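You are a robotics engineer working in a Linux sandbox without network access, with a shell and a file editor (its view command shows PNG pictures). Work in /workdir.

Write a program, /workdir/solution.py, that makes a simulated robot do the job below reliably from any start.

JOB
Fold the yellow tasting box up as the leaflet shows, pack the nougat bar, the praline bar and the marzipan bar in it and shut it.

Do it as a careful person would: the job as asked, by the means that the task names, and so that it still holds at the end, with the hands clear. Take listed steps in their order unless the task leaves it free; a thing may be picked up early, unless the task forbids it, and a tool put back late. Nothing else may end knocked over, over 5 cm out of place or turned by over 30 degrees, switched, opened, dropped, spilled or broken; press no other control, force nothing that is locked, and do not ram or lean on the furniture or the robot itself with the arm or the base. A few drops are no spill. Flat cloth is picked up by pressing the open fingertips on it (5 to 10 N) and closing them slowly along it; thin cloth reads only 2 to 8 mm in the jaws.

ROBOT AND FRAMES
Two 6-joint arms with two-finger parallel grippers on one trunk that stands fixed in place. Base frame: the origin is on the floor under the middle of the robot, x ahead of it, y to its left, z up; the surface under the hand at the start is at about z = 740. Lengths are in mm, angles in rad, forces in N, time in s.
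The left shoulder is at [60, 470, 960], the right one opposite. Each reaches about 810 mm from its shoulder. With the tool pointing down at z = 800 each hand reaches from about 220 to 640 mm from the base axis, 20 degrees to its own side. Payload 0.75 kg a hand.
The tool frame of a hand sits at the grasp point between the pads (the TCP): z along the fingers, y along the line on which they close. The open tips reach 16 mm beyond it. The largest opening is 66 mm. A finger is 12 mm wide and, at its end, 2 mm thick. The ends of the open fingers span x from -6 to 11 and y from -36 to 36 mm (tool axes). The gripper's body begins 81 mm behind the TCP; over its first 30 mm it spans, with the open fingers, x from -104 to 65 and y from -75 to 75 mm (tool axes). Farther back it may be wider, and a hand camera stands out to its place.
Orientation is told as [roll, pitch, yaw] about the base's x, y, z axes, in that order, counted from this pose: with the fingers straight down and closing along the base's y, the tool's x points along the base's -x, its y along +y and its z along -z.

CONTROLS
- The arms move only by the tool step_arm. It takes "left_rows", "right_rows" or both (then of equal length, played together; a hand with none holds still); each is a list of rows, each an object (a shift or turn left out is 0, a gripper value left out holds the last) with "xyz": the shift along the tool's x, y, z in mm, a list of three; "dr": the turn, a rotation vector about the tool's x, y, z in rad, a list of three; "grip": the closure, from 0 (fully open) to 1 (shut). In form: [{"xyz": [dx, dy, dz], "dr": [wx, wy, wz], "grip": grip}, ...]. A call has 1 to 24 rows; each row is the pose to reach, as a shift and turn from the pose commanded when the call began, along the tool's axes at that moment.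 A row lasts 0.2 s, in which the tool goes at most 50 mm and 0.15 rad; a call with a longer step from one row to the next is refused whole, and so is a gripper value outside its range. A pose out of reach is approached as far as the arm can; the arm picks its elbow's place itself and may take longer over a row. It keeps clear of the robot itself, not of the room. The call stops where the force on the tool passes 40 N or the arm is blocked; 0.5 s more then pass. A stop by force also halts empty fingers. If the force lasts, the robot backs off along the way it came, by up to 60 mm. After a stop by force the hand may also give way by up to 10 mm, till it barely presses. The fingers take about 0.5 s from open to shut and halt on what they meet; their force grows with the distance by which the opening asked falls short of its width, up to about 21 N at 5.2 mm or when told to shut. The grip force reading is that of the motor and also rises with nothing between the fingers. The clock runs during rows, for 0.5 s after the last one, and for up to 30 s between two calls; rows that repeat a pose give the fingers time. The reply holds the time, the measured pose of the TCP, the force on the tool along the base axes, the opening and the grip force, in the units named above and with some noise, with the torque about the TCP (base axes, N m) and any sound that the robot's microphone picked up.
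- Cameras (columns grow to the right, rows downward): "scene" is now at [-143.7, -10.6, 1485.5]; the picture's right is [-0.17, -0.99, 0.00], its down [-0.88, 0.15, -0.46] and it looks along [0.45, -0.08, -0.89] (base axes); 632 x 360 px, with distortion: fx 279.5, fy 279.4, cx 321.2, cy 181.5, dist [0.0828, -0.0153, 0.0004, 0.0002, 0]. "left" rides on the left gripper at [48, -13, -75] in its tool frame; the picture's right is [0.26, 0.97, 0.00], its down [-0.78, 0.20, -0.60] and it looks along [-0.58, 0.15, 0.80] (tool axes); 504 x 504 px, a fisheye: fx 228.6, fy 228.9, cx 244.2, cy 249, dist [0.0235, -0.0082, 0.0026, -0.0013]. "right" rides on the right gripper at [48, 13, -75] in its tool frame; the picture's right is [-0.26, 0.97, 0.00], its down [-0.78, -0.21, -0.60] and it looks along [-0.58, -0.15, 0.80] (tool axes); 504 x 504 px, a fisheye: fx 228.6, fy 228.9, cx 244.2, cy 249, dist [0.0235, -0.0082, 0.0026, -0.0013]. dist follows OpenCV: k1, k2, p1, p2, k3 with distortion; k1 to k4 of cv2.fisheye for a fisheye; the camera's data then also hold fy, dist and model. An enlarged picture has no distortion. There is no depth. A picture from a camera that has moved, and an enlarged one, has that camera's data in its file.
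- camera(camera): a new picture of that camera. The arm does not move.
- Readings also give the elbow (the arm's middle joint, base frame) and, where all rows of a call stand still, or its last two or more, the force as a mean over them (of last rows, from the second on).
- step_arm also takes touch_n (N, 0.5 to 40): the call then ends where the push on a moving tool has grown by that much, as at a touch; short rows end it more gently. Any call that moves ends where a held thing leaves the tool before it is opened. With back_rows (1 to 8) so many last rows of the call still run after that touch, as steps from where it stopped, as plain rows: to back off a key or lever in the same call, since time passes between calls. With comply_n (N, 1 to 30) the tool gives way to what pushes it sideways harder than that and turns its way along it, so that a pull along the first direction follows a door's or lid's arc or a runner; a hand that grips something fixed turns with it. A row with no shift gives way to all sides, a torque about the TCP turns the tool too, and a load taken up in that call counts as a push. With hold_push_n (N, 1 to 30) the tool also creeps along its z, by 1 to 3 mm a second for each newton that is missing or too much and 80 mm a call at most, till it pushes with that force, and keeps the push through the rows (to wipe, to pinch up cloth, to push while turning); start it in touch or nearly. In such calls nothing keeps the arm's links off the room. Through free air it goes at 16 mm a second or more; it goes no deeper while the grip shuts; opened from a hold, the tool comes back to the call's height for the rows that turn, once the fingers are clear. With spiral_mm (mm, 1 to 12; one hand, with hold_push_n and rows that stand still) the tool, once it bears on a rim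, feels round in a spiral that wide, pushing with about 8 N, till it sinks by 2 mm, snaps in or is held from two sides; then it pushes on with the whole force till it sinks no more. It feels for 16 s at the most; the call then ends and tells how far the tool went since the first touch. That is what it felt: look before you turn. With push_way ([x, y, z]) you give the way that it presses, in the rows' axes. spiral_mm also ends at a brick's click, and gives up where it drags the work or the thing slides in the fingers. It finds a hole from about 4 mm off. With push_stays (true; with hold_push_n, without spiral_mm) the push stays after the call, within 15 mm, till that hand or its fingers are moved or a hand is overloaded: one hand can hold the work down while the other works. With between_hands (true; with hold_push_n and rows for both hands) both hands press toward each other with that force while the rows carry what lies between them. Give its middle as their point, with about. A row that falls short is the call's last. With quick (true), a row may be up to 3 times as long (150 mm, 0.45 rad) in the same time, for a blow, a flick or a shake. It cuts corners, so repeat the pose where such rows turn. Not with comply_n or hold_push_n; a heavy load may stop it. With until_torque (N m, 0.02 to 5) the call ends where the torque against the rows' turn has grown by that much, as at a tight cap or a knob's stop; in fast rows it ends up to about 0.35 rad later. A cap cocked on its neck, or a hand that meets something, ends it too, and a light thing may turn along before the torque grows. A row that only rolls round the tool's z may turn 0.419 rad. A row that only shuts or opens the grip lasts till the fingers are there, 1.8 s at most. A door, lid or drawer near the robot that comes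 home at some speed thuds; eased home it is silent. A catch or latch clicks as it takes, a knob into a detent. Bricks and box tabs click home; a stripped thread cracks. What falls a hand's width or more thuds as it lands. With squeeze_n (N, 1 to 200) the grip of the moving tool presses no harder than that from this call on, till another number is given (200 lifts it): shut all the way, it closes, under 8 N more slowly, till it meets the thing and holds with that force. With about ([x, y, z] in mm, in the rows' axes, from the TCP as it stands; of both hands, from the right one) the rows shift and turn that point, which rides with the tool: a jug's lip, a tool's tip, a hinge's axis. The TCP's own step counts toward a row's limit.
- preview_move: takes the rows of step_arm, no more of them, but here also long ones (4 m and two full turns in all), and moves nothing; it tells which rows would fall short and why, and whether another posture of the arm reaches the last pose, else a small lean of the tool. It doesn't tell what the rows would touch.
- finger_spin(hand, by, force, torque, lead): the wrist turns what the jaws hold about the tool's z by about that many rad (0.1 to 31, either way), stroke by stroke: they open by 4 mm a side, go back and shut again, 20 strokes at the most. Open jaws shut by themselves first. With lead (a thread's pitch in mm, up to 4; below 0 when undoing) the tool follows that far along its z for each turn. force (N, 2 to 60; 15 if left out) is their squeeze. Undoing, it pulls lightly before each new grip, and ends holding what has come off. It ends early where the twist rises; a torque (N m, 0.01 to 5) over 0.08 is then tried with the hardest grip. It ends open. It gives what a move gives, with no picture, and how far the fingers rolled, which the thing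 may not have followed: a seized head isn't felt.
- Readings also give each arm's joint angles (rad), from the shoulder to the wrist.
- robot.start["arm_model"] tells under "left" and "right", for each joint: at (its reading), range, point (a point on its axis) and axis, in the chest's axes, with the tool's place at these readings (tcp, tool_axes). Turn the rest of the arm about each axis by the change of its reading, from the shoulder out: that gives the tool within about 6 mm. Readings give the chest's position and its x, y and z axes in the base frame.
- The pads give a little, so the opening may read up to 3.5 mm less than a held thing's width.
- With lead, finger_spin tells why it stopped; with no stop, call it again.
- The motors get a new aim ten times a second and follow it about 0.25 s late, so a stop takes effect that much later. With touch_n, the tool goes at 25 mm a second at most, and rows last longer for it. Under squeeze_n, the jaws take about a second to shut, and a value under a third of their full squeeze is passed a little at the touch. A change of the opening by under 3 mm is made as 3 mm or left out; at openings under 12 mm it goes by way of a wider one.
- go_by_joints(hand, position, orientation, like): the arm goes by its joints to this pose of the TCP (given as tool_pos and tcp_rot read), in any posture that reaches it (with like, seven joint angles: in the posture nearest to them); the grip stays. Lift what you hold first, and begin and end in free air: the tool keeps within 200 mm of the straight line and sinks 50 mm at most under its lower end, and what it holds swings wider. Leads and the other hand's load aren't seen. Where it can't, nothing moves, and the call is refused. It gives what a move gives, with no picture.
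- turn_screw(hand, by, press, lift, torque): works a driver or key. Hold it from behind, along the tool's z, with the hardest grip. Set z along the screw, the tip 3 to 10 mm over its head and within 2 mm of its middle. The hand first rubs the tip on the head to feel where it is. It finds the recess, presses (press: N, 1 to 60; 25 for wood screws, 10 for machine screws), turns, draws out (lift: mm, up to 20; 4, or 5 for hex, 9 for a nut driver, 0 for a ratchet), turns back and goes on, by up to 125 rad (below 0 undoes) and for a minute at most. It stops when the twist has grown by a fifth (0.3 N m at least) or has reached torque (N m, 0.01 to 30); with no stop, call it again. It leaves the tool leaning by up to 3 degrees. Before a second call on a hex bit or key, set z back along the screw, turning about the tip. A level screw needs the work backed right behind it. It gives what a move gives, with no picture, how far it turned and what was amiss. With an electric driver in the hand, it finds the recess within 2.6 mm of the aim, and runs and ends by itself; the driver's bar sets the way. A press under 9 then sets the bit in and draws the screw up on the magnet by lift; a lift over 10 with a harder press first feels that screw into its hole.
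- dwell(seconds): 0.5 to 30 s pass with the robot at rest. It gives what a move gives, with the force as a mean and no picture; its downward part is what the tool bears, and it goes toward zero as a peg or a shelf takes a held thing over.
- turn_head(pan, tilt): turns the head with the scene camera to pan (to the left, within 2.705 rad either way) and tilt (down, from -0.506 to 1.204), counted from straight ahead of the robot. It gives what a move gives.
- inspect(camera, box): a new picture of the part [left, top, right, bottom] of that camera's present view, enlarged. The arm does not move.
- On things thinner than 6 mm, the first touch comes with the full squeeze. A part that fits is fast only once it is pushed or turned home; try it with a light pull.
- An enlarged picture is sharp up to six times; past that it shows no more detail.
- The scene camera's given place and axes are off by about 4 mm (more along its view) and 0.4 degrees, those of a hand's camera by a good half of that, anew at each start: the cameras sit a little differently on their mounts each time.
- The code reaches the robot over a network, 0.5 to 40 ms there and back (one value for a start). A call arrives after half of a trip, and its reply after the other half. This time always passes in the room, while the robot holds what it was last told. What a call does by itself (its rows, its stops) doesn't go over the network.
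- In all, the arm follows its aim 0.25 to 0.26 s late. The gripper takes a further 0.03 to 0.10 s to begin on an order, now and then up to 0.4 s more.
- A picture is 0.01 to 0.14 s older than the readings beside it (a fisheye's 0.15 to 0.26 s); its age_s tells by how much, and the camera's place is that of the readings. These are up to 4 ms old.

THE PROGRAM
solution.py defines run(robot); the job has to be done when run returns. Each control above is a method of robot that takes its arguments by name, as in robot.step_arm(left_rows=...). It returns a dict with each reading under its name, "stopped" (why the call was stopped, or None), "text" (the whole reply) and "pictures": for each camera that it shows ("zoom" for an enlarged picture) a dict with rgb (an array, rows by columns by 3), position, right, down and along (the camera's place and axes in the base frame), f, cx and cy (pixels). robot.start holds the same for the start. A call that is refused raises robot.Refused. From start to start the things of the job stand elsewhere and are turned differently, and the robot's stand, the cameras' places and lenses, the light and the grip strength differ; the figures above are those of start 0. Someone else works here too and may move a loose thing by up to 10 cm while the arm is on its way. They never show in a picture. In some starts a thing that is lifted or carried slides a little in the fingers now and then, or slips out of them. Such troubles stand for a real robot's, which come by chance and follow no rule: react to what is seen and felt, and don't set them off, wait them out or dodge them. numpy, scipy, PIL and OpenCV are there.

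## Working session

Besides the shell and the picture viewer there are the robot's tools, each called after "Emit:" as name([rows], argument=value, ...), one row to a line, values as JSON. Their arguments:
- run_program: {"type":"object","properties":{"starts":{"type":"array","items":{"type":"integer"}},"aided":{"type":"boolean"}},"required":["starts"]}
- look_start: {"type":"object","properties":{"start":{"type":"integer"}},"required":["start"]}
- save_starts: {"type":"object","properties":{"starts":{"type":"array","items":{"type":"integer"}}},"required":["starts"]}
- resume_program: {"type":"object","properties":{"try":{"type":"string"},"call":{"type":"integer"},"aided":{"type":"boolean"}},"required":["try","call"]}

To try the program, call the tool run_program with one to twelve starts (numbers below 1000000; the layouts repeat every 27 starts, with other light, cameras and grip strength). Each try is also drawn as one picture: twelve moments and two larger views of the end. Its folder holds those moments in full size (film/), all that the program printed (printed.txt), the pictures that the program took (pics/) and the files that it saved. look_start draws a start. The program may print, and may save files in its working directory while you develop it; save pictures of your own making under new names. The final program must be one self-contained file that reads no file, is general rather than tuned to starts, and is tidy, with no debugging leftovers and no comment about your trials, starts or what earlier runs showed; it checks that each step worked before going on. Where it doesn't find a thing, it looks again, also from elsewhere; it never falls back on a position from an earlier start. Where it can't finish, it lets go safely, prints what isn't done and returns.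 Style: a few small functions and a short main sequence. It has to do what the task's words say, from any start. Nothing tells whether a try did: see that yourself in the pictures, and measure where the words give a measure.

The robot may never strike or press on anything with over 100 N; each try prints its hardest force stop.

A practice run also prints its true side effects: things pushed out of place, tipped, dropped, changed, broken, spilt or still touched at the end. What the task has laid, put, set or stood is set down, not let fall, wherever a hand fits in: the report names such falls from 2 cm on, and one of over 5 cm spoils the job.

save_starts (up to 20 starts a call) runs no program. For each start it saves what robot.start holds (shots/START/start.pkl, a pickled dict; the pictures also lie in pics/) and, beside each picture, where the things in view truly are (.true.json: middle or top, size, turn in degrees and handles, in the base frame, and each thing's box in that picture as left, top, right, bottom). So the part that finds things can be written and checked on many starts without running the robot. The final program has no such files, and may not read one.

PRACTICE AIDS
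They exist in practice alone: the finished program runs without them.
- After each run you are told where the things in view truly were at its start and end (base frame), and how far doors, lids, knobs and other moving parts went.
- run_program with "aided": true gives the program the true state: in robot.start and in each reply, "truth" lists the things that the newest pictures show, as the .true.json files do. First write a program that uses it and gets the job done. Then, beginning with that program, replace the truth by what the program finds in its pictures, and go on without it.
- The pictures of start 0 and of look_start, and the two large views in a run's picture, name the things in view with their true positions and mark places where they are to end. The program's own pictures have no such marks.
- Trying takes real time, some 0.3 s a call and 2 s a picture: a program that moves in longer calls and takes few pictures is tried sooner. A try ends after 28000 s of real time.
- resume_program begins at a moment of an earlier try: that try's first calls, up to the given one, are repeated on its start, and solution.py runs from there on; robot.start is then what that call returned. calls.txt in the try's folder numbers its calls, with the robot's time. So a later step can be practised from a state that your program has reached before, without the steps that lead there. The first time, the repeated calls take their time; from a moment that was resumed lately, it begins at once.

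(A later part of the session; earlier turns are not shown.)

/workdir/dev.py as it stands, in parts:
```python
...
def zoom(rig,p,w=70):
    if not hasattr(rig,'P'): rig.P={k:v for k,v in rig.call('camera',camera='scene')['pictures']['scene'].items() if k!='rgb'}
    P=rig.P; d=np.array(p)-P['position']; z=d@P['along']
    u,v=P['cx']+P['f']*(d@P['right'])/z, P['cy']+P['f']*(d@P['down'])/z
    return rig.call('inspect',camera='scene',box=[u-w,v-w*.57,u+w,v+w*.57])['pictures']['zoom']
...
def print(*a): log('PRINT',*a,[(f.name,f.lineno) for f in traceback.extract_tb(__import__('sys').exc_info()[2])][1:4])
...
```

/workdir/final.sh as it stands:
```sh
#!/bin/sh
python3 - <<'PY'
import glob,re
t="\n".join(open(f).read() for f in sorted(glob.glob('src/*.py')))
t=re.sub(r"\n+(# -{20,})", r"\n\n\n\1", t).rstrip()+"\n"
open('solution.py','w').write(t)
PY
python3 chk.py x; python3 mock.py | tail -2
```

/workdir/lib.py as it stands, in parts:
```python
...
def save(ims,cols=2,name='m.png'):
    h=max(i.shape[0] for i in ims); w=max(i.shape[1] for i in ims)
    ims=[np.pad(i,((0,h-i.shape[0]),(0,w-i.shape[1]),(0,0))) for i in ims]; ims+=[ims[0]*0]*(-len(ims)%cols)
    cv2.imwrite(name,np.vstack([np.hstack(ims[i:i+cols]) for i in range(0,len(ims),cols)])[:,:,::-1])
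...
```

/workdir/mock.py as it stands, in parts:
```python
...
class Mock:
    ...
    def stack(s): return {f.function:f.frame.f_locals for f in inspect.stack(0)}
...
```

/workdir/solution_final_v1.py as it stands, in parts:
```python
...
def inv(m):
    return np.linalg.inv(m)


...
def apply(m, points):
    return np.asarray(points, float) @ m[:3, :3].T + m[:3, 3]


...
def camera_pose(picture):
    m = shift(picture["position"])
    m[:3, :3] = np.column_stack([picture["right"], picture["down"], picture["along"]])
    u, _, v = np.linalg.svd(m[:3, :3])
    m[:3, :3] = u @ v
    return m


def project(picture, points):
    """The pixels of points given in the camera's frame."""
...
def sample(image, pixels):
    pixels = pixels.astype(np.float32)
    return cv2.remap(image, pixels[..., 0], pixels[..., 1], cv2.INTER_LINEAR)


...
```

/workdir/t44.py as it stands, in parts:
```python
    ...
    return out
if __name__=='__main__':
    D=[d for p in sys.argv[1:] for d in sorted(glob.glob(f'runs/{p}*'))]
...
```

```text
truly, parts that move: yellow tasting box left side turns from 90 (shut) to 0 (open) degrees: 0 at the start, -0.1 to 139.3 on the way, 89.6 at the end; yellow tasting box left back ear turns from 90 (shut) to 0 (open) degrees: 0 at the start, -11.1 to 146.9 on the way, 89.2 at the end; yellow tasting box right front ear turns from 90 (shut) to 0 (open) degrees: -0 at the start, -6.4 to 148.2 on the way, 89.4 at the end; yellow tasting box left front ear turns from 90 (shut) to 0 (open) degrees: 0 at the start, -11.2 to 147.1 on the way, 89.4 at the end; yellow tasting box inner wall turns from 90 (shut) to 0 (open) degrees: 0 at the start, 0 to 124.6 on the way, 90.3 at the end; yellow tasting box wall top turns from 90 (shut) to 0 (open) degrees: -0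 at the start, -0.1 to 90.5 on the way, 88.6 at the end; yellow tasting box left lid wing turns from 90 (shut) to 0 (open) degrees: 0 at the start, -0.1 to 158.9 on the way, 92.7 at the end; yellow tasting box front wall turns from 90 (shut) to 0 (open) degrees: -0 at the start, -0 to 91.1 on the way, 89.2 at the end
The box is folded, packed and shut.

start 1022: the program ran to its end; ended at 1016 s after 621 calls; force stops 0; side effects: none; picture: runs/128_start1022/film.png
truly, at the start (base frame, mm): yellow tasting box middle [411.0, 22.0, 741.0], turned 16.0 degrees; nougat bar middle [504.0, -292.0, 750.0], turned 106.0 degrees; yellow tasting box inside top [411.0, 23.0, 743.0], turned 16.0 degrees; praline bar middle [360.0, -222.0, 750.0], turned -18.0 degrees; marzipan bar middle [444.0, 306.0, 750.0], turned -5.0 degrees; yellow tasting box left lid wing middle [280.0, 148.0, 741.0], turned to 0.0 degrees (shut 90.0, open 0.0); yellow tasting box lid middle [368.0, 171.0, 741.0], turned to -0.0 degrees (shut 90.0, open 0.0); yellow tasting box back wall middle [389.0, 99.0, 741.0], turned to -0.0 degrees (shut 90.0, open 0.0); yellow tasting box left back ear middle [293.0, 70.0, 741.0], turned to 0.0 degrees (shut 90.0, open 0.0); yellow tasting box lid flap middle [348.0, 239.0, 741.0], turned to 0.0 degrees (shut 90.0, open 0.0); yellow tasting box left side middle [315.0, -6.0, 741.0], turned to 0.0 degrees (shut 90.0, open 0.0); yellow tasting box inner wall middle [445.0, -97.0, 741.0], turned to 0.0 degrees (shut 90.0, open 0.0); yellow tasting box right lid wing middle [454.0, 198.0, 741.0], turned to 0.0 degrees (shut 90.0, open 0.0); yellow tasting box right back ear middle [485.0, 126.0, 741.0], turned to 0.0 degrees (shut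 90.0, open 0.0); yellow tasting box wall top middle [439.0, -77.0, 741.0], turned to -0.0 degrees (shut 90.0, open 0.0); yellow tasting box left front ear middle [337.0, -84.0, 741.0], turned to 0.0 degrees (shut 90.0, open 0.0)
truly, at the end (base frame, mm): yellow tasting box middle [377.0, -61.0, 741.0], turned 1.0 degrees; nougat bar middle [380.0, -56.0, 753.0], turned -179.0 degrees; yellow tasting box inside top [377.0, -59.0, 743.0], turned 1.0 degrees; praline bar middle [425.0, -58.0, 753.0], turned 0.0 degrees; marzipan bar middle [331.0, -60.0, 753.0], turned 0.0 degrees; yellow tasting box wall top middle [377.0, -119.0, 779.0], turned to 88.0 degrees (shut 90.0, open 0.0); yellow tasting box front wall middle [377.0, -123.0, 760.0], turned to 89.1 degrees (shut 90.0, open 0.0); yellow tasting box inner wall middle [377.0, -116.0, 761.0], turned to 90.9 degrees (shut 90.0, open 0.0); yellow tasting box lid flap middle [377.0, -111.0, 759.0], turned to 82.6 degrees (shut 90.0, open 0.0); yellow tasting box left side middle [295.0, -62.0, 760.0], turned to 89.8 degrees (shut 90.0, open 0.0); yellow tasting box left lid wing middle [301.0, -56.0, 762.0], turned to 95.3 degrees (shut 90.0, open 0.0); yellow tasting box lid middle [377.0, -53.0, 776.0], turned to 96.5 degrees (shut 90.0, open 0.0); yellow tasting box right side middle [458.0, -60.0, 760.0], turned to 89.8 degrees (shut 90.0, open 0.0); yellow tasting box right lid wing middle [453.0, -55.0, 762.0], turned to 93.3 degrees (shut 90.0, open 0.0)
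truly, parts that move: yellow tasting box left lid wing turns from 90 (shut) to 0 (open) degrees: 0 at the start, -0.1 to 165.3 on the way, 95.3 at the end; yellow tasting box lid turns from 90 (shut) to 0 (open) degrees: -0 at the start, -0.1 to 96.5 on the way, 96.5 at the end; yellow tasting box back wall turns from 90 (shut) to 0 (open) degrees: -0 at the start, -0.2 to 90.7 on the way, 86.3 at the end; yellow tasting box left back ear turns from 90 (shut) to 0 (open) degrees: 0 at the start, -10.7 to 149.4 on the way, 89.2 at the end; yellow tasting box lid flap turns from 90 (shut) to 0 (open) degrees: 0 at the start, 0 to 110.6 on the way, 82.6 at the end; yellow tasting box left side turns from 90 (shut) to 0 (open) degrees: 0 at the start, -0.1 to 139.3 on the way, 89.8 at the end; yellow tasting box inner wall turns from 90 (shut) to 0 (open) degrees: 0 at the start, 0 to 125.6 on the way, 90.9 at the end; yellow tasting box right lid wing turns from 90 (shut) to 0 (open) degrees: 0 at the start, 0 to 159.7 on the way, 93.3 at the end
put_aside: the marzipan bar has been moved
The box is folded, packed and shut.

start 1023: the program ran to its end; ended at 996 s after 599 calls; force stops 0; side effects: none; picture: runs/128_start1023/film.png
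truly, at the start (base frame, mm): yellow tasting box middle [483.0, 82.0, 741.0], turned -175.0 degrees; nougat bar middle [303.0, -224.0, 750.0], turned 4.0 degrees; yellow tasting box inside top [483.0, 81.0, 743.0], turned -175.0 degrees; praline bar middle [567.0, -297.0, 750.0], turned -125.0 degrees; marzipan bar middle [441.0, 308.0, 750.0], turned 134.0 degrees; yellow tasting box right side middle [383.0, 74.0, 741.0], turned to 0.0 degrees (shut 90.0, open 0.0); yellow tasting box right front ear middle [377.0, 155.0, 741.0], turned to -0.0 degrees (shut 90.0, open 0.0); yellow tasting box right back ear middle [390.0, -5.0, 741.0], turned to 0.0 degrees (shut 90.0, open 0.0); yellow tasting box front wall middle [476.0, 162.0, 741.0], turned to -0.0 degrees (shut 90.0, open 0.0); yellow tasting box wall top middle [474.0, 184.0, 741.0], turned to -0.0 degrees (shut 90.0, open 0.0); yellow tasting box inner wall middle [473.0, 206.0, 741.0], turned to 0.0 degrees (shut 90.0, open 0.0); yellow tasting box back wall middle [489.0, 2.0, 741.0], turned to -0.0 degrees (shut 90.0, open 0.0); yellow tasting box right lid wing middle [406.0, -82.0, 741.0], turned to 0.0 degrees (shut 90.0, open 0.0); yellow tasting box lid middle [496.0, -72.0, 741.0], turned to -0.0 degrees (shut 90.0, open 0.0); yellow tasting box left side middle [583.0, 91.0, 741.0], turned to 0.0 degrees (shut 90.0, open 0.0); yellow tasting box left front ear middle [576.0, 171.0, 741.0], turned to 0.0 degrees (shut 90.0, open 0.0)
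truly, at the end (base frame, mm): yellow tasting box middle [382.0, -66.0, 741.0], turned 1.0 degrees; nougat bar middle [428.0, -63.0, 753.0], turned 1.0 degrees; yellow tasting box inside top [382.0, -64.0, 743.0], turned 1.0 degrees; praline bar middle [383.0, -64.0, 753.0], turned 2.0 degrees; marzipan bar middle [337.0, -71.0, 753.0], turned -179.0 degrees; yellow tasting box wall top middle [384.0, -124.0, 779.0], turned to 86.8 degrees (shut 90.0, open 0.0); yellow tasting box front wall middle [384.0, -128.0, 760.0], turned to 89.2 degrees (shut 90.0, open 0.0); yellow tasting box inner wall middle [384.0, -121.0, 761.0], turned to 92.1 degrees (shut 90.0, open 0.0); yellow tasting box lid flap middle [384.0, -116.0, 760.0], turned to 83.1 degrees (shut 90.0, open 0.0); yellow tasting box left side middle [301.0, -68.0, 760.0], turned to 89.8 degrees (shut 90.0, open 0.0); yellow tasting box left lid wing middle [306.0, -62.0, 763.0], turned to 92.6 degrees (shut 90.0, open 0.0); yellow tasting box lid middle [382.0, -59.0, 776.0], turned to 96.0 degrees (shut 90.0, open 0.0); yellow tasting box right side middle [464.0, -64.0, 760.0], turned to 89.8 degrees (shut 90.0, open 0.0); yellow tasting box right lid wing middle [459.0, -59.0, 763.0], turned to 91.7 degrees (shut 90.0, open 0.0)
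truly, parts that move: yellow tasting box right side turns from 90 (shut) to 0 (open) degrees: 0 at the start, -0.1 to 138.7 on the way, 89.8 at the end; yellow tasting box right front ear turns from 90 (shut) to 0 (open) degrees: -0 at the start, -9.5 to 149.2 on the way, 89.4 at the end; yellow tasting box right back ear turns from 90 (shut) to 0 (open) degrees: 0 at the start, -9.5 to 148.3 on the way, 89.2 at the end; yellow tasting box front wall turns from 90 (shut) to 0 (open) degrees: -0 at the start, -0.1 to 92.4 on the way, 89.2 at the end; yellow tasting box wall top turns from 90 (shut) to 0 (open) degrees: -0 at the start, -0 to 88.7 on the way, 86.8 at the end; yellow tasting box inner wall turns from 90 (shut) to 0 (open) degrees: 0 at the start, 0 to 127.9 on the way, 92.1 at the end; yellow tasting box back wall turns from 90 (shut) to 0 (open) degrees: -0 at the start, -0.3 to 90.7 on the way, 86.2 at the end; yellow tasting box right lid wing turns from 90 (shut) to 0 (open) degrees: 0 at the start, 0 to 157.9 on the way, 91.7 at the end
The box is folded, packed and shut.

start 1024: the program ran to its end; ended at 969 s after 588 calls; force stops 0; side effects: none; picture: runs/128_start1024/film.png
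truly, at the start (base frame, mm): yellow tasting box middle [438.0, 0.0, 741.0], turned -27.0 degrees; nougat bar middle [378.0, -237.0, 750.0], turned 170.0 degrees; yellow tasting box inside top [439.0, 1.0, 743.0], turned -27.0 degrees; praline bar middle [348.0, -465.0, 750.0], turned -97.0 degrees; marzipan bar middle [312.0, 281.0, 750.0], turned -69.0 degrees; yellow tasting box left side middle [349.0, 45.0, 741.0], turned to 0.0 degrees (shut 90.0, open 0.0); yellow tasting box left back ear middle [385.0, 116.0, 741.0], turned to 0.0 degrees (shut 90.0, open 0.0); yellow tasting box left front ear middle [312.0, -27.0, 741.0], turned to 0.0 degrees (shut 90.0, open 0.0); yellow tasting box left lid wing middle [429.0, 181.0, 741.0], turned to 0.0 degrees (shut 90.0, open 0.0); yellow tasting box back wall middle [475.0, 71.0, 741.0], turned to -0.0 degrees (shut 90.0, open 0.0); yellow tasting box front wall middle [402.0, -72.0, 741.0], turned to -0.0 degrees (shut 90.0, open 0.0); yellow tasting box inner wall middle [382.0, -110.0, 741.0], turned to 0.0 degrees (shut 90.0, open 0.0); yellow tasting box lid middle [509.0, 138.0, 741.0], turned to -0.0 degrees (shut 90.0, open 0.0); yellow tasting box wall top middle [392.0, -91.0, 741.0], turned to -0.0 degrees (shut 90.0, open 0.0); yellow tasting box right front ear middle [490.0, -118.0, 741.0], turned to -0.0 degrees (shut 90.0, open 0.0); yellow tasting box right side middle [527.0, -46.0, 741.0], turned to 0.0 degrees (shut 90.0, open 0.0)
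truly, at the end (base frame, mm): yellow tasting box middle [379.0, -53.0, 741.0], turned 4.0 degrees; nougat bar middle [380.0, -49.0, 753.0], turned -176.0 degrees; yellow tasting box inside top [379.0, -51.0, 743.0], turned 4.0 degrees; praline bar middle [425.0, -46.0, 753.0], turned 4.0 degrees; marzipan bar middle [332.0, -53.0, 753.0], turned 4.0 degrees; yellow tasting box wall top middle [384.0, -111.0, 779.0], turned to 89.5 degrees (shut 90.0, open 0.0); yellow tasting box front wall middle [384.0, -114.0, 760.0], turned to 89.2 degrees (shut 90.0, open 0.0); yellow tasting box inner wall middle [383.0, -107.0, 760.0], turned to 89.4 degrees (shut 90.0, open 0.0); yellow tasting box lid flap middle [383.0, -102.0, 758.0], turned to 82.2 degrees (shut 90.0, open 0.0); yellow tasting box left side middle [298.0, -59.0, 760.0], turned to 89.8 degrees (shut 90.0, open 0.0); yellow tasting box left lid wing middle [303.0, -52.0, 762.0], turned to 94.0 degrees (shut 90.0, open 0.0); yellow tasting box lid middle [379.0, -45.0, 775.0], turned to 96.9 degrees (shut 90.0, open 0.0); yellow tasting box right side middle [460.0, -47.0, 760.0], turned to 90.5 degrees (shut 90.0, open 0.0); yellow tasting box right lid wing middle [455.0, -41.0, 762.0], turned to 91.5 degrees (shut 90.0, open 0.0)
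truly, parts that move: yellow tasting box left side turns from 90 (shut) to 0 (open) degrees: 0 at the start, -0.1 to 139.7 on the way, 89.8 at the end; yellow tasting box left back ear turns from 90 (shut) to 0 (open) degrees: 0 at the start, -11.8 to 150.4 on the way, 89.3 at the end; yellow tasting box left front ear turns from 90 (shut) to 0 (open) degrees: 0 at the start, -11.9 to 149.5 on the way, 89.4 at the end; yellow tasting box left lid wing turns from 90 (shut) to 0 (open) degrees: 0 at the start, 0 to 164.2 on the way, 94 at the end; yellow tasting box back wall turns from 90 (shut) to 0 (open) degrees: -0 at the start, -0.2 to 90.8 on the way, 86.4 at the end; yellow tasting box front wall turns from 90 (shut) to 0 (open) degrees: -0 at the start, -0.5 to 90.9 on the way, 89.2 at the end; yellow tasting box inner wall turns from 90 (shut) to 0 (open) degrees: 0 at the start, 0 to 139.1 on the way, 89.4 at the end; yellow tasting box lid turns from 90 (shut) to 0 (open) degrees: -0 at the start, -0.1 to 96.9 on the way, 96.9 at the end
The box is folded, packed and shut.
```

View /workdir/runs/128_start26/film.png

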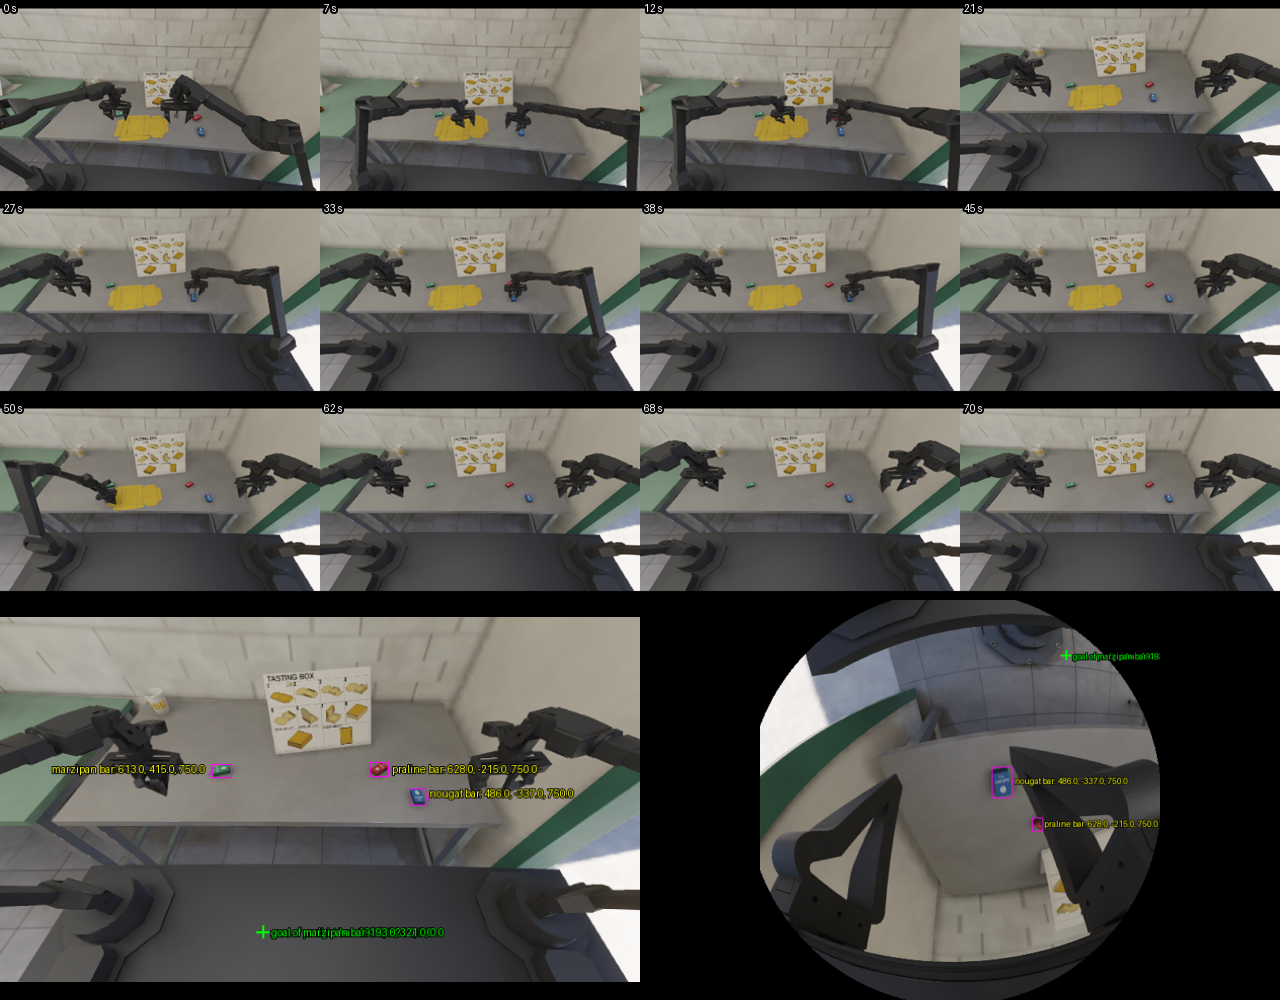

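```bash
cd /workdir; ls runs/128_start26/pics/*.png runs/128_start26/film; cat runs/128_start26/calls.txt | tr '\n' ';'; echo; ls shots | tr '\n' ' '
```

```text
runs/128_start26/pics/000_left.png
runs/128_start26/pics/000_right.png
runs/128_start26/pics/000_scene.png
runs/128_start26/pics/015_left.png
runs/128_start26/pics/016_right.png
runs/128_start26/pics/021_scene.png
runs/128_start26/pics/022_zoom.png
runs/128_start26/pics/023_zoom.png
runs/128_start26/pics/024_zoom.png
runs/128_start26/pics/025_zoom.png
runs/128_start26/pics/028_right.png
runs/128_start26/pics/031_right.png
runs/128_start26/pics/046_zoom.png
runs/128_start26/pics/047_zoom.png
runs/128_start26/pics/048_zoom.png
runs/128_start26/pics/050_left.png
runs/128_start26/pics/058_zoom.png
runs/128_start26/pics/059_zoom.png
runs/128_start26/pics/060_zoom.png
runs/128_start26/pics/061_zoom.png
runs/128_start26/pics/062_zoom.png
runs/128_start26/pics/063_zoom.png

runs/128_start26/film:
00_0s.png
01_7s.png
02_12s.png
03_21s.png
04_27s.png
05_33s.png
06_38s.png
07_45s.png
08_50s.png
09_62s.png
10_68s.png
11_70s.png
1 1.0 s step_arm;2 3.5 s step_arm;3 4.2 s go_by_joints;4 5.0 s go_by_joints;5 7.3 s step_arm;6 8.5 s step_arm;7 9.8 s step_arm;8 11.2 s step_arm;9 12.5 s step_arm;10 13.8 s step_arm;11 15.2 s step_arm;12 16.5 s step_arm;13 16.5 s camera;14 16.6 s camera;15 17.5 s step_arm;16 20.0 s step_arm;17 21.1 s turn_head;18 21.2 s camera;19 21.2 s inspect;20 22.2 s inspect;21 22.3 s inspect;22 22.6 s inspect;23 25.0 s step_arm;24 25.9 s step_arm;25 25.9 s camera;26 27.4 s step_arm;27 27.4 s camera;28 28.2 s step_arm;29 29.5 s step_arm;30 33.1 s step_arm;31 34.4 s step_arm;32 36.5 s step_arm;33 38.1 s step_arm;34 38.8 s step_arm;35 40.1 s step_arm;36 41.7 s step_arm;37 42.6 s step_arm;38 44.6 s step_arm;39 44.6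 s inspect;40 44.8 s inspect;41 44.9 s inspect;42 47.2 s step_arm;43 47.2 s camera;44 48.5 s step_arm;45 50.0 s step_arm;46 54.6 s step_arm;47 56.1 s step_arm;48 58.3 s step_arm;49 58.3 s inspect;50 58.4 s inspect;51 59.5 s inspect;52 59.6 s inspect;53 60.7 s inspect;54 60.8 s inspect;55 62.5 s step_arm;56 63.6 s step_arm;57 64.4 s step_arm;58 65.7 s step_arm;59 66.8 s step_arm;60 68.0 s step_arm;61 68.9 s step_arm;62 69.8 s step_arm;
0 1 10 11 12 13 2 3 4 5 6 7 8 9 
```

```bash
cd /workdir
cat lib.py | head -40; cat dev.py | head -120; cat e_full.py mk.sh; cat runs/128_start26/pics/022_zoom.json
```

```text
import glob,json,pickle,sys,copy,time
for _f in sorted(glob.glob('/workdir/src/*.py')): exec(compile(open(_f).read(),_f,'exec'))
np.set_printoptions(precision=1,suppress=True,linewidth=200)
def load(f):
    P=json.load(open(f+'.json')); P['rgb']=cv2.imread(f+'.png')[:,:,::-1].copy(); return P
def draw(view,m,s=1):
    im=cv2.resize(view.picture['rgb'],None,fx=s,fy=s)
    for p,g in zip(m.pixels,m.good): cv2.circle(im,tuple(int(round(v)) for v in (p+.5)*s-.5),1,(0,0,255) if g else (255,0,0),-1)
    return im
def save(ims,cols=2,name='m.png'):
    h=max(i.shape[0] for i in ims); w=max(i.shape[1] for i in ims)
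    ims=[np.pad(i,((0,h-i.shape[0]),(0,w-i.shape[1]),(0,0))) for i in ims]; ims+=[ims[0]*0]*(-len(ims)%cols)
    cv2.imwrite(name,np.vstack([np.hstack(ims[i:i+cols]) for i in range(0,len(ims),cols)])[:,:,::-1])
def ang(box): return {k:round(v,1) for k,v in box.angles.items() if abs(v)>1.5}
def where(m): return np.array([m[0,3],m[1,3],np.degrees(np.arctan2(m[1,0],m[0,0]))])
class FakeRig:
    def __init__(s,run,n):
        st,arms,s.reply=pickle.load(open(glob.glob(f'/workdir/runs/{run}*/state.pkl')[0],'rb'))[n]
        s.__dict__.update(st)
        if isinstance(st.get('box'),dict): s.box=Box.__new__(Box); s.box.lid_down=False; s.box.locked=st['box']['angles']['inner wall']>75; s.box.__dict__.update(st['box'])
        for nm,d in zip(('left','right'),arms):
            a=Arm.__new__(Arm); a.__dict__.update(d); a.rig=s; setattr(s,nm,a)
def picture(run,n,_c={}):
    d=glob.glob(f'/workdir/runs/{run}*')[0]
    if d not in _c: _c[d]={int(cv2.imread(f).sum()):f[:-4] for f in glob.glob(d+'/pics/*.png')}
    return load(_c[d][FakeRig(run,n).picsum])
def true_angles(r):
    T=r.truth; T=T['things'] if isinstance(T,dict) else T
    return {t['name'].replace('yellow tasting box','').strip():t['now'] for t in T if 'now' in t}
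def looks(d,acts,kind):
    act=None
    for l in open(d+'/log.txt'):
        w=l.split()
        if len(w)>1 and not l.split(' ',1)[1].startswith(' ') and w[1] not in('TXT','PRINT','MARK'): act=w[1]
        if act in acts and ' '.join(w[1:3]).startswith(kind): yield int(w[0][1:]),act

# ---------------------------------------------------------------- DEV ONLY
import pickle, copy, time, traceback
np.set_printoptions(precision=1,suppress=True,linewidth=200)
_L=open('log.txt','w'); _S={}; _N=[0]; _T0=time.time()
def log(*a): _L.write(f'#{_N[0]} '+' '.join(str(x) for x in a)+'\n'); _L.flush()
_call=Rig.call
def _c(self,control,**k):
    r=_call(self,control,**k); _N[0]+=1
    if r.get('pictures'): self.picsum=int(list(r['pictures'].values())[0]['rgb'].sum())
    if control=='dwell' and 'truth' in self.robot.start: _keep(self); peek(self)
    if 'truth' in r and r.get('pictures'): self.truth=r['truth']
    for l in r['text'].split('\n'):
        if any(w in l for w in('sound','heard','short','click','clear')): log('TXT',l)
    _keep(self)
    return r
Rig.call=_c
def _keep(rig):
    st={k:v for k,v in rig.__dict__.items() if k not in('robot','left','right','arms','reply','view')}
    if st.get('scene'): st['scene']={k:v for k,v in st['scene'].items() if k!='rgb'}
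    if isinstance(st.get('box'),Box): st['box']=dict(st['box'].__dict__)
    _S[_N[0]]=copy.deepcopy((st,[{k:v for k,v in a.__dict__.items() if k!='rig'} for a in(rig.left,rig.right)],{k:v for k,v in rig.reply.items() if k not in('pictures','truth')}))
def mark(rig,tag=''):
    _keep(rig); log('MARK',tag,'t',rig.reply['time_s'],'real',int(time.time()-_T0))
def resume(robot,run,n):
    import glob
    st,arms,reply=pickle.load(open(glob.glob(f'/workdir/runs/{run}*/state.pkl')[0],'rb'))[n]
    rig=Rig.__new__(Rig); rig.lift=0; rig.__dict__.update(st); rig.robot=robot; rig.reply=reply; _N[0]=n
    if isinstance(st.get('box'),dict): rig.box=Box.__new__(Box); rig.box.lid_down=False; rig.box.locked=st['box']['angles']['inner wall']>75; rig.box.__dict__.update(st['box'])
    for nm,d in zip(('left','right'),arms):
        a=Arm.__new__(Arm); a.__dict__.update(d); a.rig=rig; setattr(rig,nm,a); a.__dict__.setdefault('strain',np.zeros(6)); a.__dict__.setdefault('opening',a.gap())
        if 'unsure' not in d: a.unsure=True; a.friction=FRICTION.copy()
    rig.arms=rig.left,rig.right
    return rig
def truth(rig,tag=''):
    T=getattr(rig,'truth',None) or rig.robot.start.get('truth')
    if T is None: return
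    if isinstance(T,dict): T=T['things']
    o=[];A={}
    for t in T:
        n=t['name'].replace('yellow tasting box','').strip()
        if n=='': o.append(f"{t['centre'][0]:.0f},{t['centre'][1]:.0f},{t['yaw']:.0f}"+(f" tilt {t['tilt']}" if t['tilt'] else '')); A['box']=t
        elif 'now' in t:
            A[n]=t['now']
            if abs(t['now'])>1.5: o.append(f"{short(n)}={t['now']:.0f}")
    log('  TRUE',tag,' '.join(o)); return A
def show(arm,B,tag='',part=(0,0,0)):
    log(tag,arm.name,'at',apply(inv(B)@arm.pose(),part),'aim',apply(inv(B)@arm.aim(),part),'gap',arm.gap())
def zoom(rig,p,w=70):
    if not hasattr(rig,'P'): rig.P={k:v for k,v in rig.call('camera',camera='scene')['pictures']['scene'].items() if k!='rgb'}
    P=rig.P; d=np.array(p)-P['position']; z=d@P['along']
    u,v=P['cx']+P['f']*(d@P['right'])/z, P['cy']+P['f']*(d@P['down'])/z
    return rig.call('inspect',camera='scene',box=[u-w,v-w*.57,u+w,v+w*.57])['pictures']['zoom']
_run=run
def run(robot):
    try: experiment(robot)
    except Exception: log('EXC',[(f.name,f.lineno) for f in traceback.extract_tb(__import__('sys').exc_info()[2])][1:],repr(__import__('sys').exc_info()[1])[:300])
    pickle.dump(_S,open('state.pkl','wb'))

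def short(n): return {'right side':'RS','left side':'LS','lid':'lid','lid flap':'flap'}.get(n) or ''.join(w[0] for w in n.split()).upper()
def state(box): return f"{box.pose[0,3]:.0f},{box.pose[1,3]:.0f},{np.degrees(np.arctan2(box.pose[1,0],box.pose[0,0])):.0f} "+' '.join(f'{short(k)}={v:.0f}' for k,v in box.angles.items() if abs(v)>3)
def overlay(view,m):
    im=view.picture['rgb'].copy()
    for p,g in zip(m.pixels,m.good): cv2.circle(im,tuple(int(round(v)) for v in p),1,(0,0,255) if g else (255,0,0),-1)
    cv2.imwrite(f'v{_N[0]:03d}.jpg',im[:,:,::-1])
def adopt(rig):
    A=truth(rig)
    for k,v in A.items():
        if k in rig.box.angles: rig.box.angles[k]=v

def tbars(rig):
    T=rig.truth; T=T['things'] if isinstance(T,dict) else T
    return ' '.join(f"{t['name'][:3]}({t['centre'][0]:.0f},{t['centre'][1]:.0f},{t['centre'][2]:.0f},{t['yaw']:.0f}{',tilt%d'%t['tilt'] if t['tilt'] else ''})" for t in T if 'bar' in t['name'])
def diff(rig):
    T=getattr(rig,'truth',None)
    if T is None: return state(rig.box)
    T=T['things'] if isinstance(T,dict) else T; o=[]; box=rig.box
    for t in T:
        n=t['name'].replace('yellow tasting box','').strip()
        if n=='': o.append(f"{t['centre'][0]:.0f},{t['centre'][1]:.0f},{t['yaw']:.0f}"+(f" tilt{t['tilt']}" if t['tilt'] else '')+f" d({box.pose[0,3]-t['centre'][0]:.0f},{box.pose[1,3]-t['centre'][1]:.0f},{(np.degrees(np.arctan2(box.pose[1,0],box.pose[0,0]))-t['yaw']+180)%360-180:.0f})")
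        elif 'now' in t and n in box.angles:
            a,b=t['now'],box.angles[n]; last=_last.get(n,0)
            if abs(a-b)>6: o.append(f"{short(n)}={a:.0f}/{b:.0f}")
            elif abs(a-last)>3: o.append(f"{short(n)}={a:.0f}")
            else: continue
            _last[n]=a
    return ' '.join(o)
_last={}; _q=[]
_agrees=View.agreement
def _ag(view,box,*a):
    ok=_agrees(view,box,*a); _q.append(f'{100*ok:.0f}%'+'!'*int(ok<0.6)); _q.append(view)
    if ok<0.6: pickle.dump((view.picture,view.pose,dict(box.__dict__)),open(f'bad{_N[0]}.pkl','wb'))
    return ok
View.agreement=_ag
def _flush(rig,tag):
    r=[x for x in _q[::2]]; v=_q[-1] if _q else None; _q.clear()
    if v is not None:
        try:
            m=v.match(rig.box,3); m.good=m.found&(np.abs(m.misses)<1.5); overlay(v,m)
        except Trouble: pass
    log(tag,*r,diff(rig)); _keep(rig)
_look=look
def look(arm,*a,**k):
    p=arm.pose(); _keep(arm.rig); _S[-_N[0]-1]=_S[_N[0]]
    try: _look(arm,*a,**k)
    finally: _flush(arm.rig,f' look {arm.name[0]} {(arm.pose()-p)[:3,3].round().astype(int).tolist()}'.replace(', ',','))
_survey=survey
def survey(rig,*a):
    try: _survey(rig,*a)
    finally: _flush(rig,' survey')
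_attempt=attempt
FAILS=[2]
def attempt(rig,action,*a):
    assert FAILS[0]>0,'too many failures'
    log(action.__name__,*[getattr(x,'name',x) for x in a if not isinstance(x,np.ndarray)]); _near[0]=(999,''); ok=_attempt(rig,action,*a)
    if _near[0][0]<15: log('  peek NEAR',*_near[0])
    FAILS[0]-=not ok
    return ok
_print=print
def print(*a): log('PRINT',*a,[(f.name,f.lineno) for f in traceback.extract_tb(__import__('sys').exc_info()[2])][1:4])
def experiment(robot):
    VERB[0]=1; FAILS[0]=7; steps(Rig(robot),0,9)
#!/bin/sh
cd /workdir; cat src/*.py dev.py $EXTRA e.py > solution.py; python3 chk.py
{"position": [-130.8, -0.0, 1498.9], "right": [0.0003, -1.0, 0.0], "down": [-0.7844, -0.0002, -0.6202], "along": [0.6202, 0.0002, -0.7844], "f": 450.2, "cx": 315.9, "cy": 171.9, "age_s": 0.032}
```

```bash
cd /workdir && cat > t60.py <<'EOF'
import glob,json,re,sys,numpy as np,cv2
from PIL import Image
import importlib.util
spec=importlib.util.spec_from_file_location('S','solution_final_v1.py'); S=importlib.util.module_from_spec(spec); spec.loader.exec_module(S)
def load(f):
    p=json.load(open(f[:-4]+'.json')); p=p.get('camera',p) if isinstance(p.get('camera'),dict) else p; p['rgb']=np.array(Image.open(f).convert('RGB')); return p
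def firsts():
    out={}
    for d in sorted(glob.glob('runs/1[12]*_start*')):
        z=sorted(glob.glob(d+'/pics/*zoom.png'))
        if z and 18<int(z[0].split('/')[-1][:3])<30 and glob.glob(d+'/pics/0[12]?_scene.png'): out[d]=z[0]
    return out
def top(p,step=2):
    x,y=np.mgrid[900:150:-step,750:-750:-step]
    px=S.project(p,S.apply(S.inv(S.camera_pose(p)),np.stack([x,y,0*x+740],-1)))
    return S.sample(p['rgb'],px)
if __name__=='__main__':
    F=firsts(); by={}
    for d,f in F.items(): by[int(d.split('start')[1])%27]=f
    print(len(F),sorted(by))
    T=[]
    for k in range(27):
        t=top(load(by[k]),6).copy()
        for x,c in (370,(255,0,0)),(612,(0,255,255)): t[(900-x)//6,::2]=c
        t[::2,125]=(255,0,0)
        cv2.putText(t,str(k),(3,14),0,0.5,(0,255,255),1); T.append(t)
    T+= [0*T[0]]*3
    Image.fromarray(np.vstack([np.hstack(T[i:i+5]) for i in range(0,30,5)])).save('tops.png')
EOF
python3 t60.py
```

```text
72 [0, 1, 2, 3, 4, 5, 6, 7, 8, 9, 10, 11, 12, 13, 14, 15, 16, 17, 18, 19, 20, 21, 22, 23, 24, 25, 26]
```

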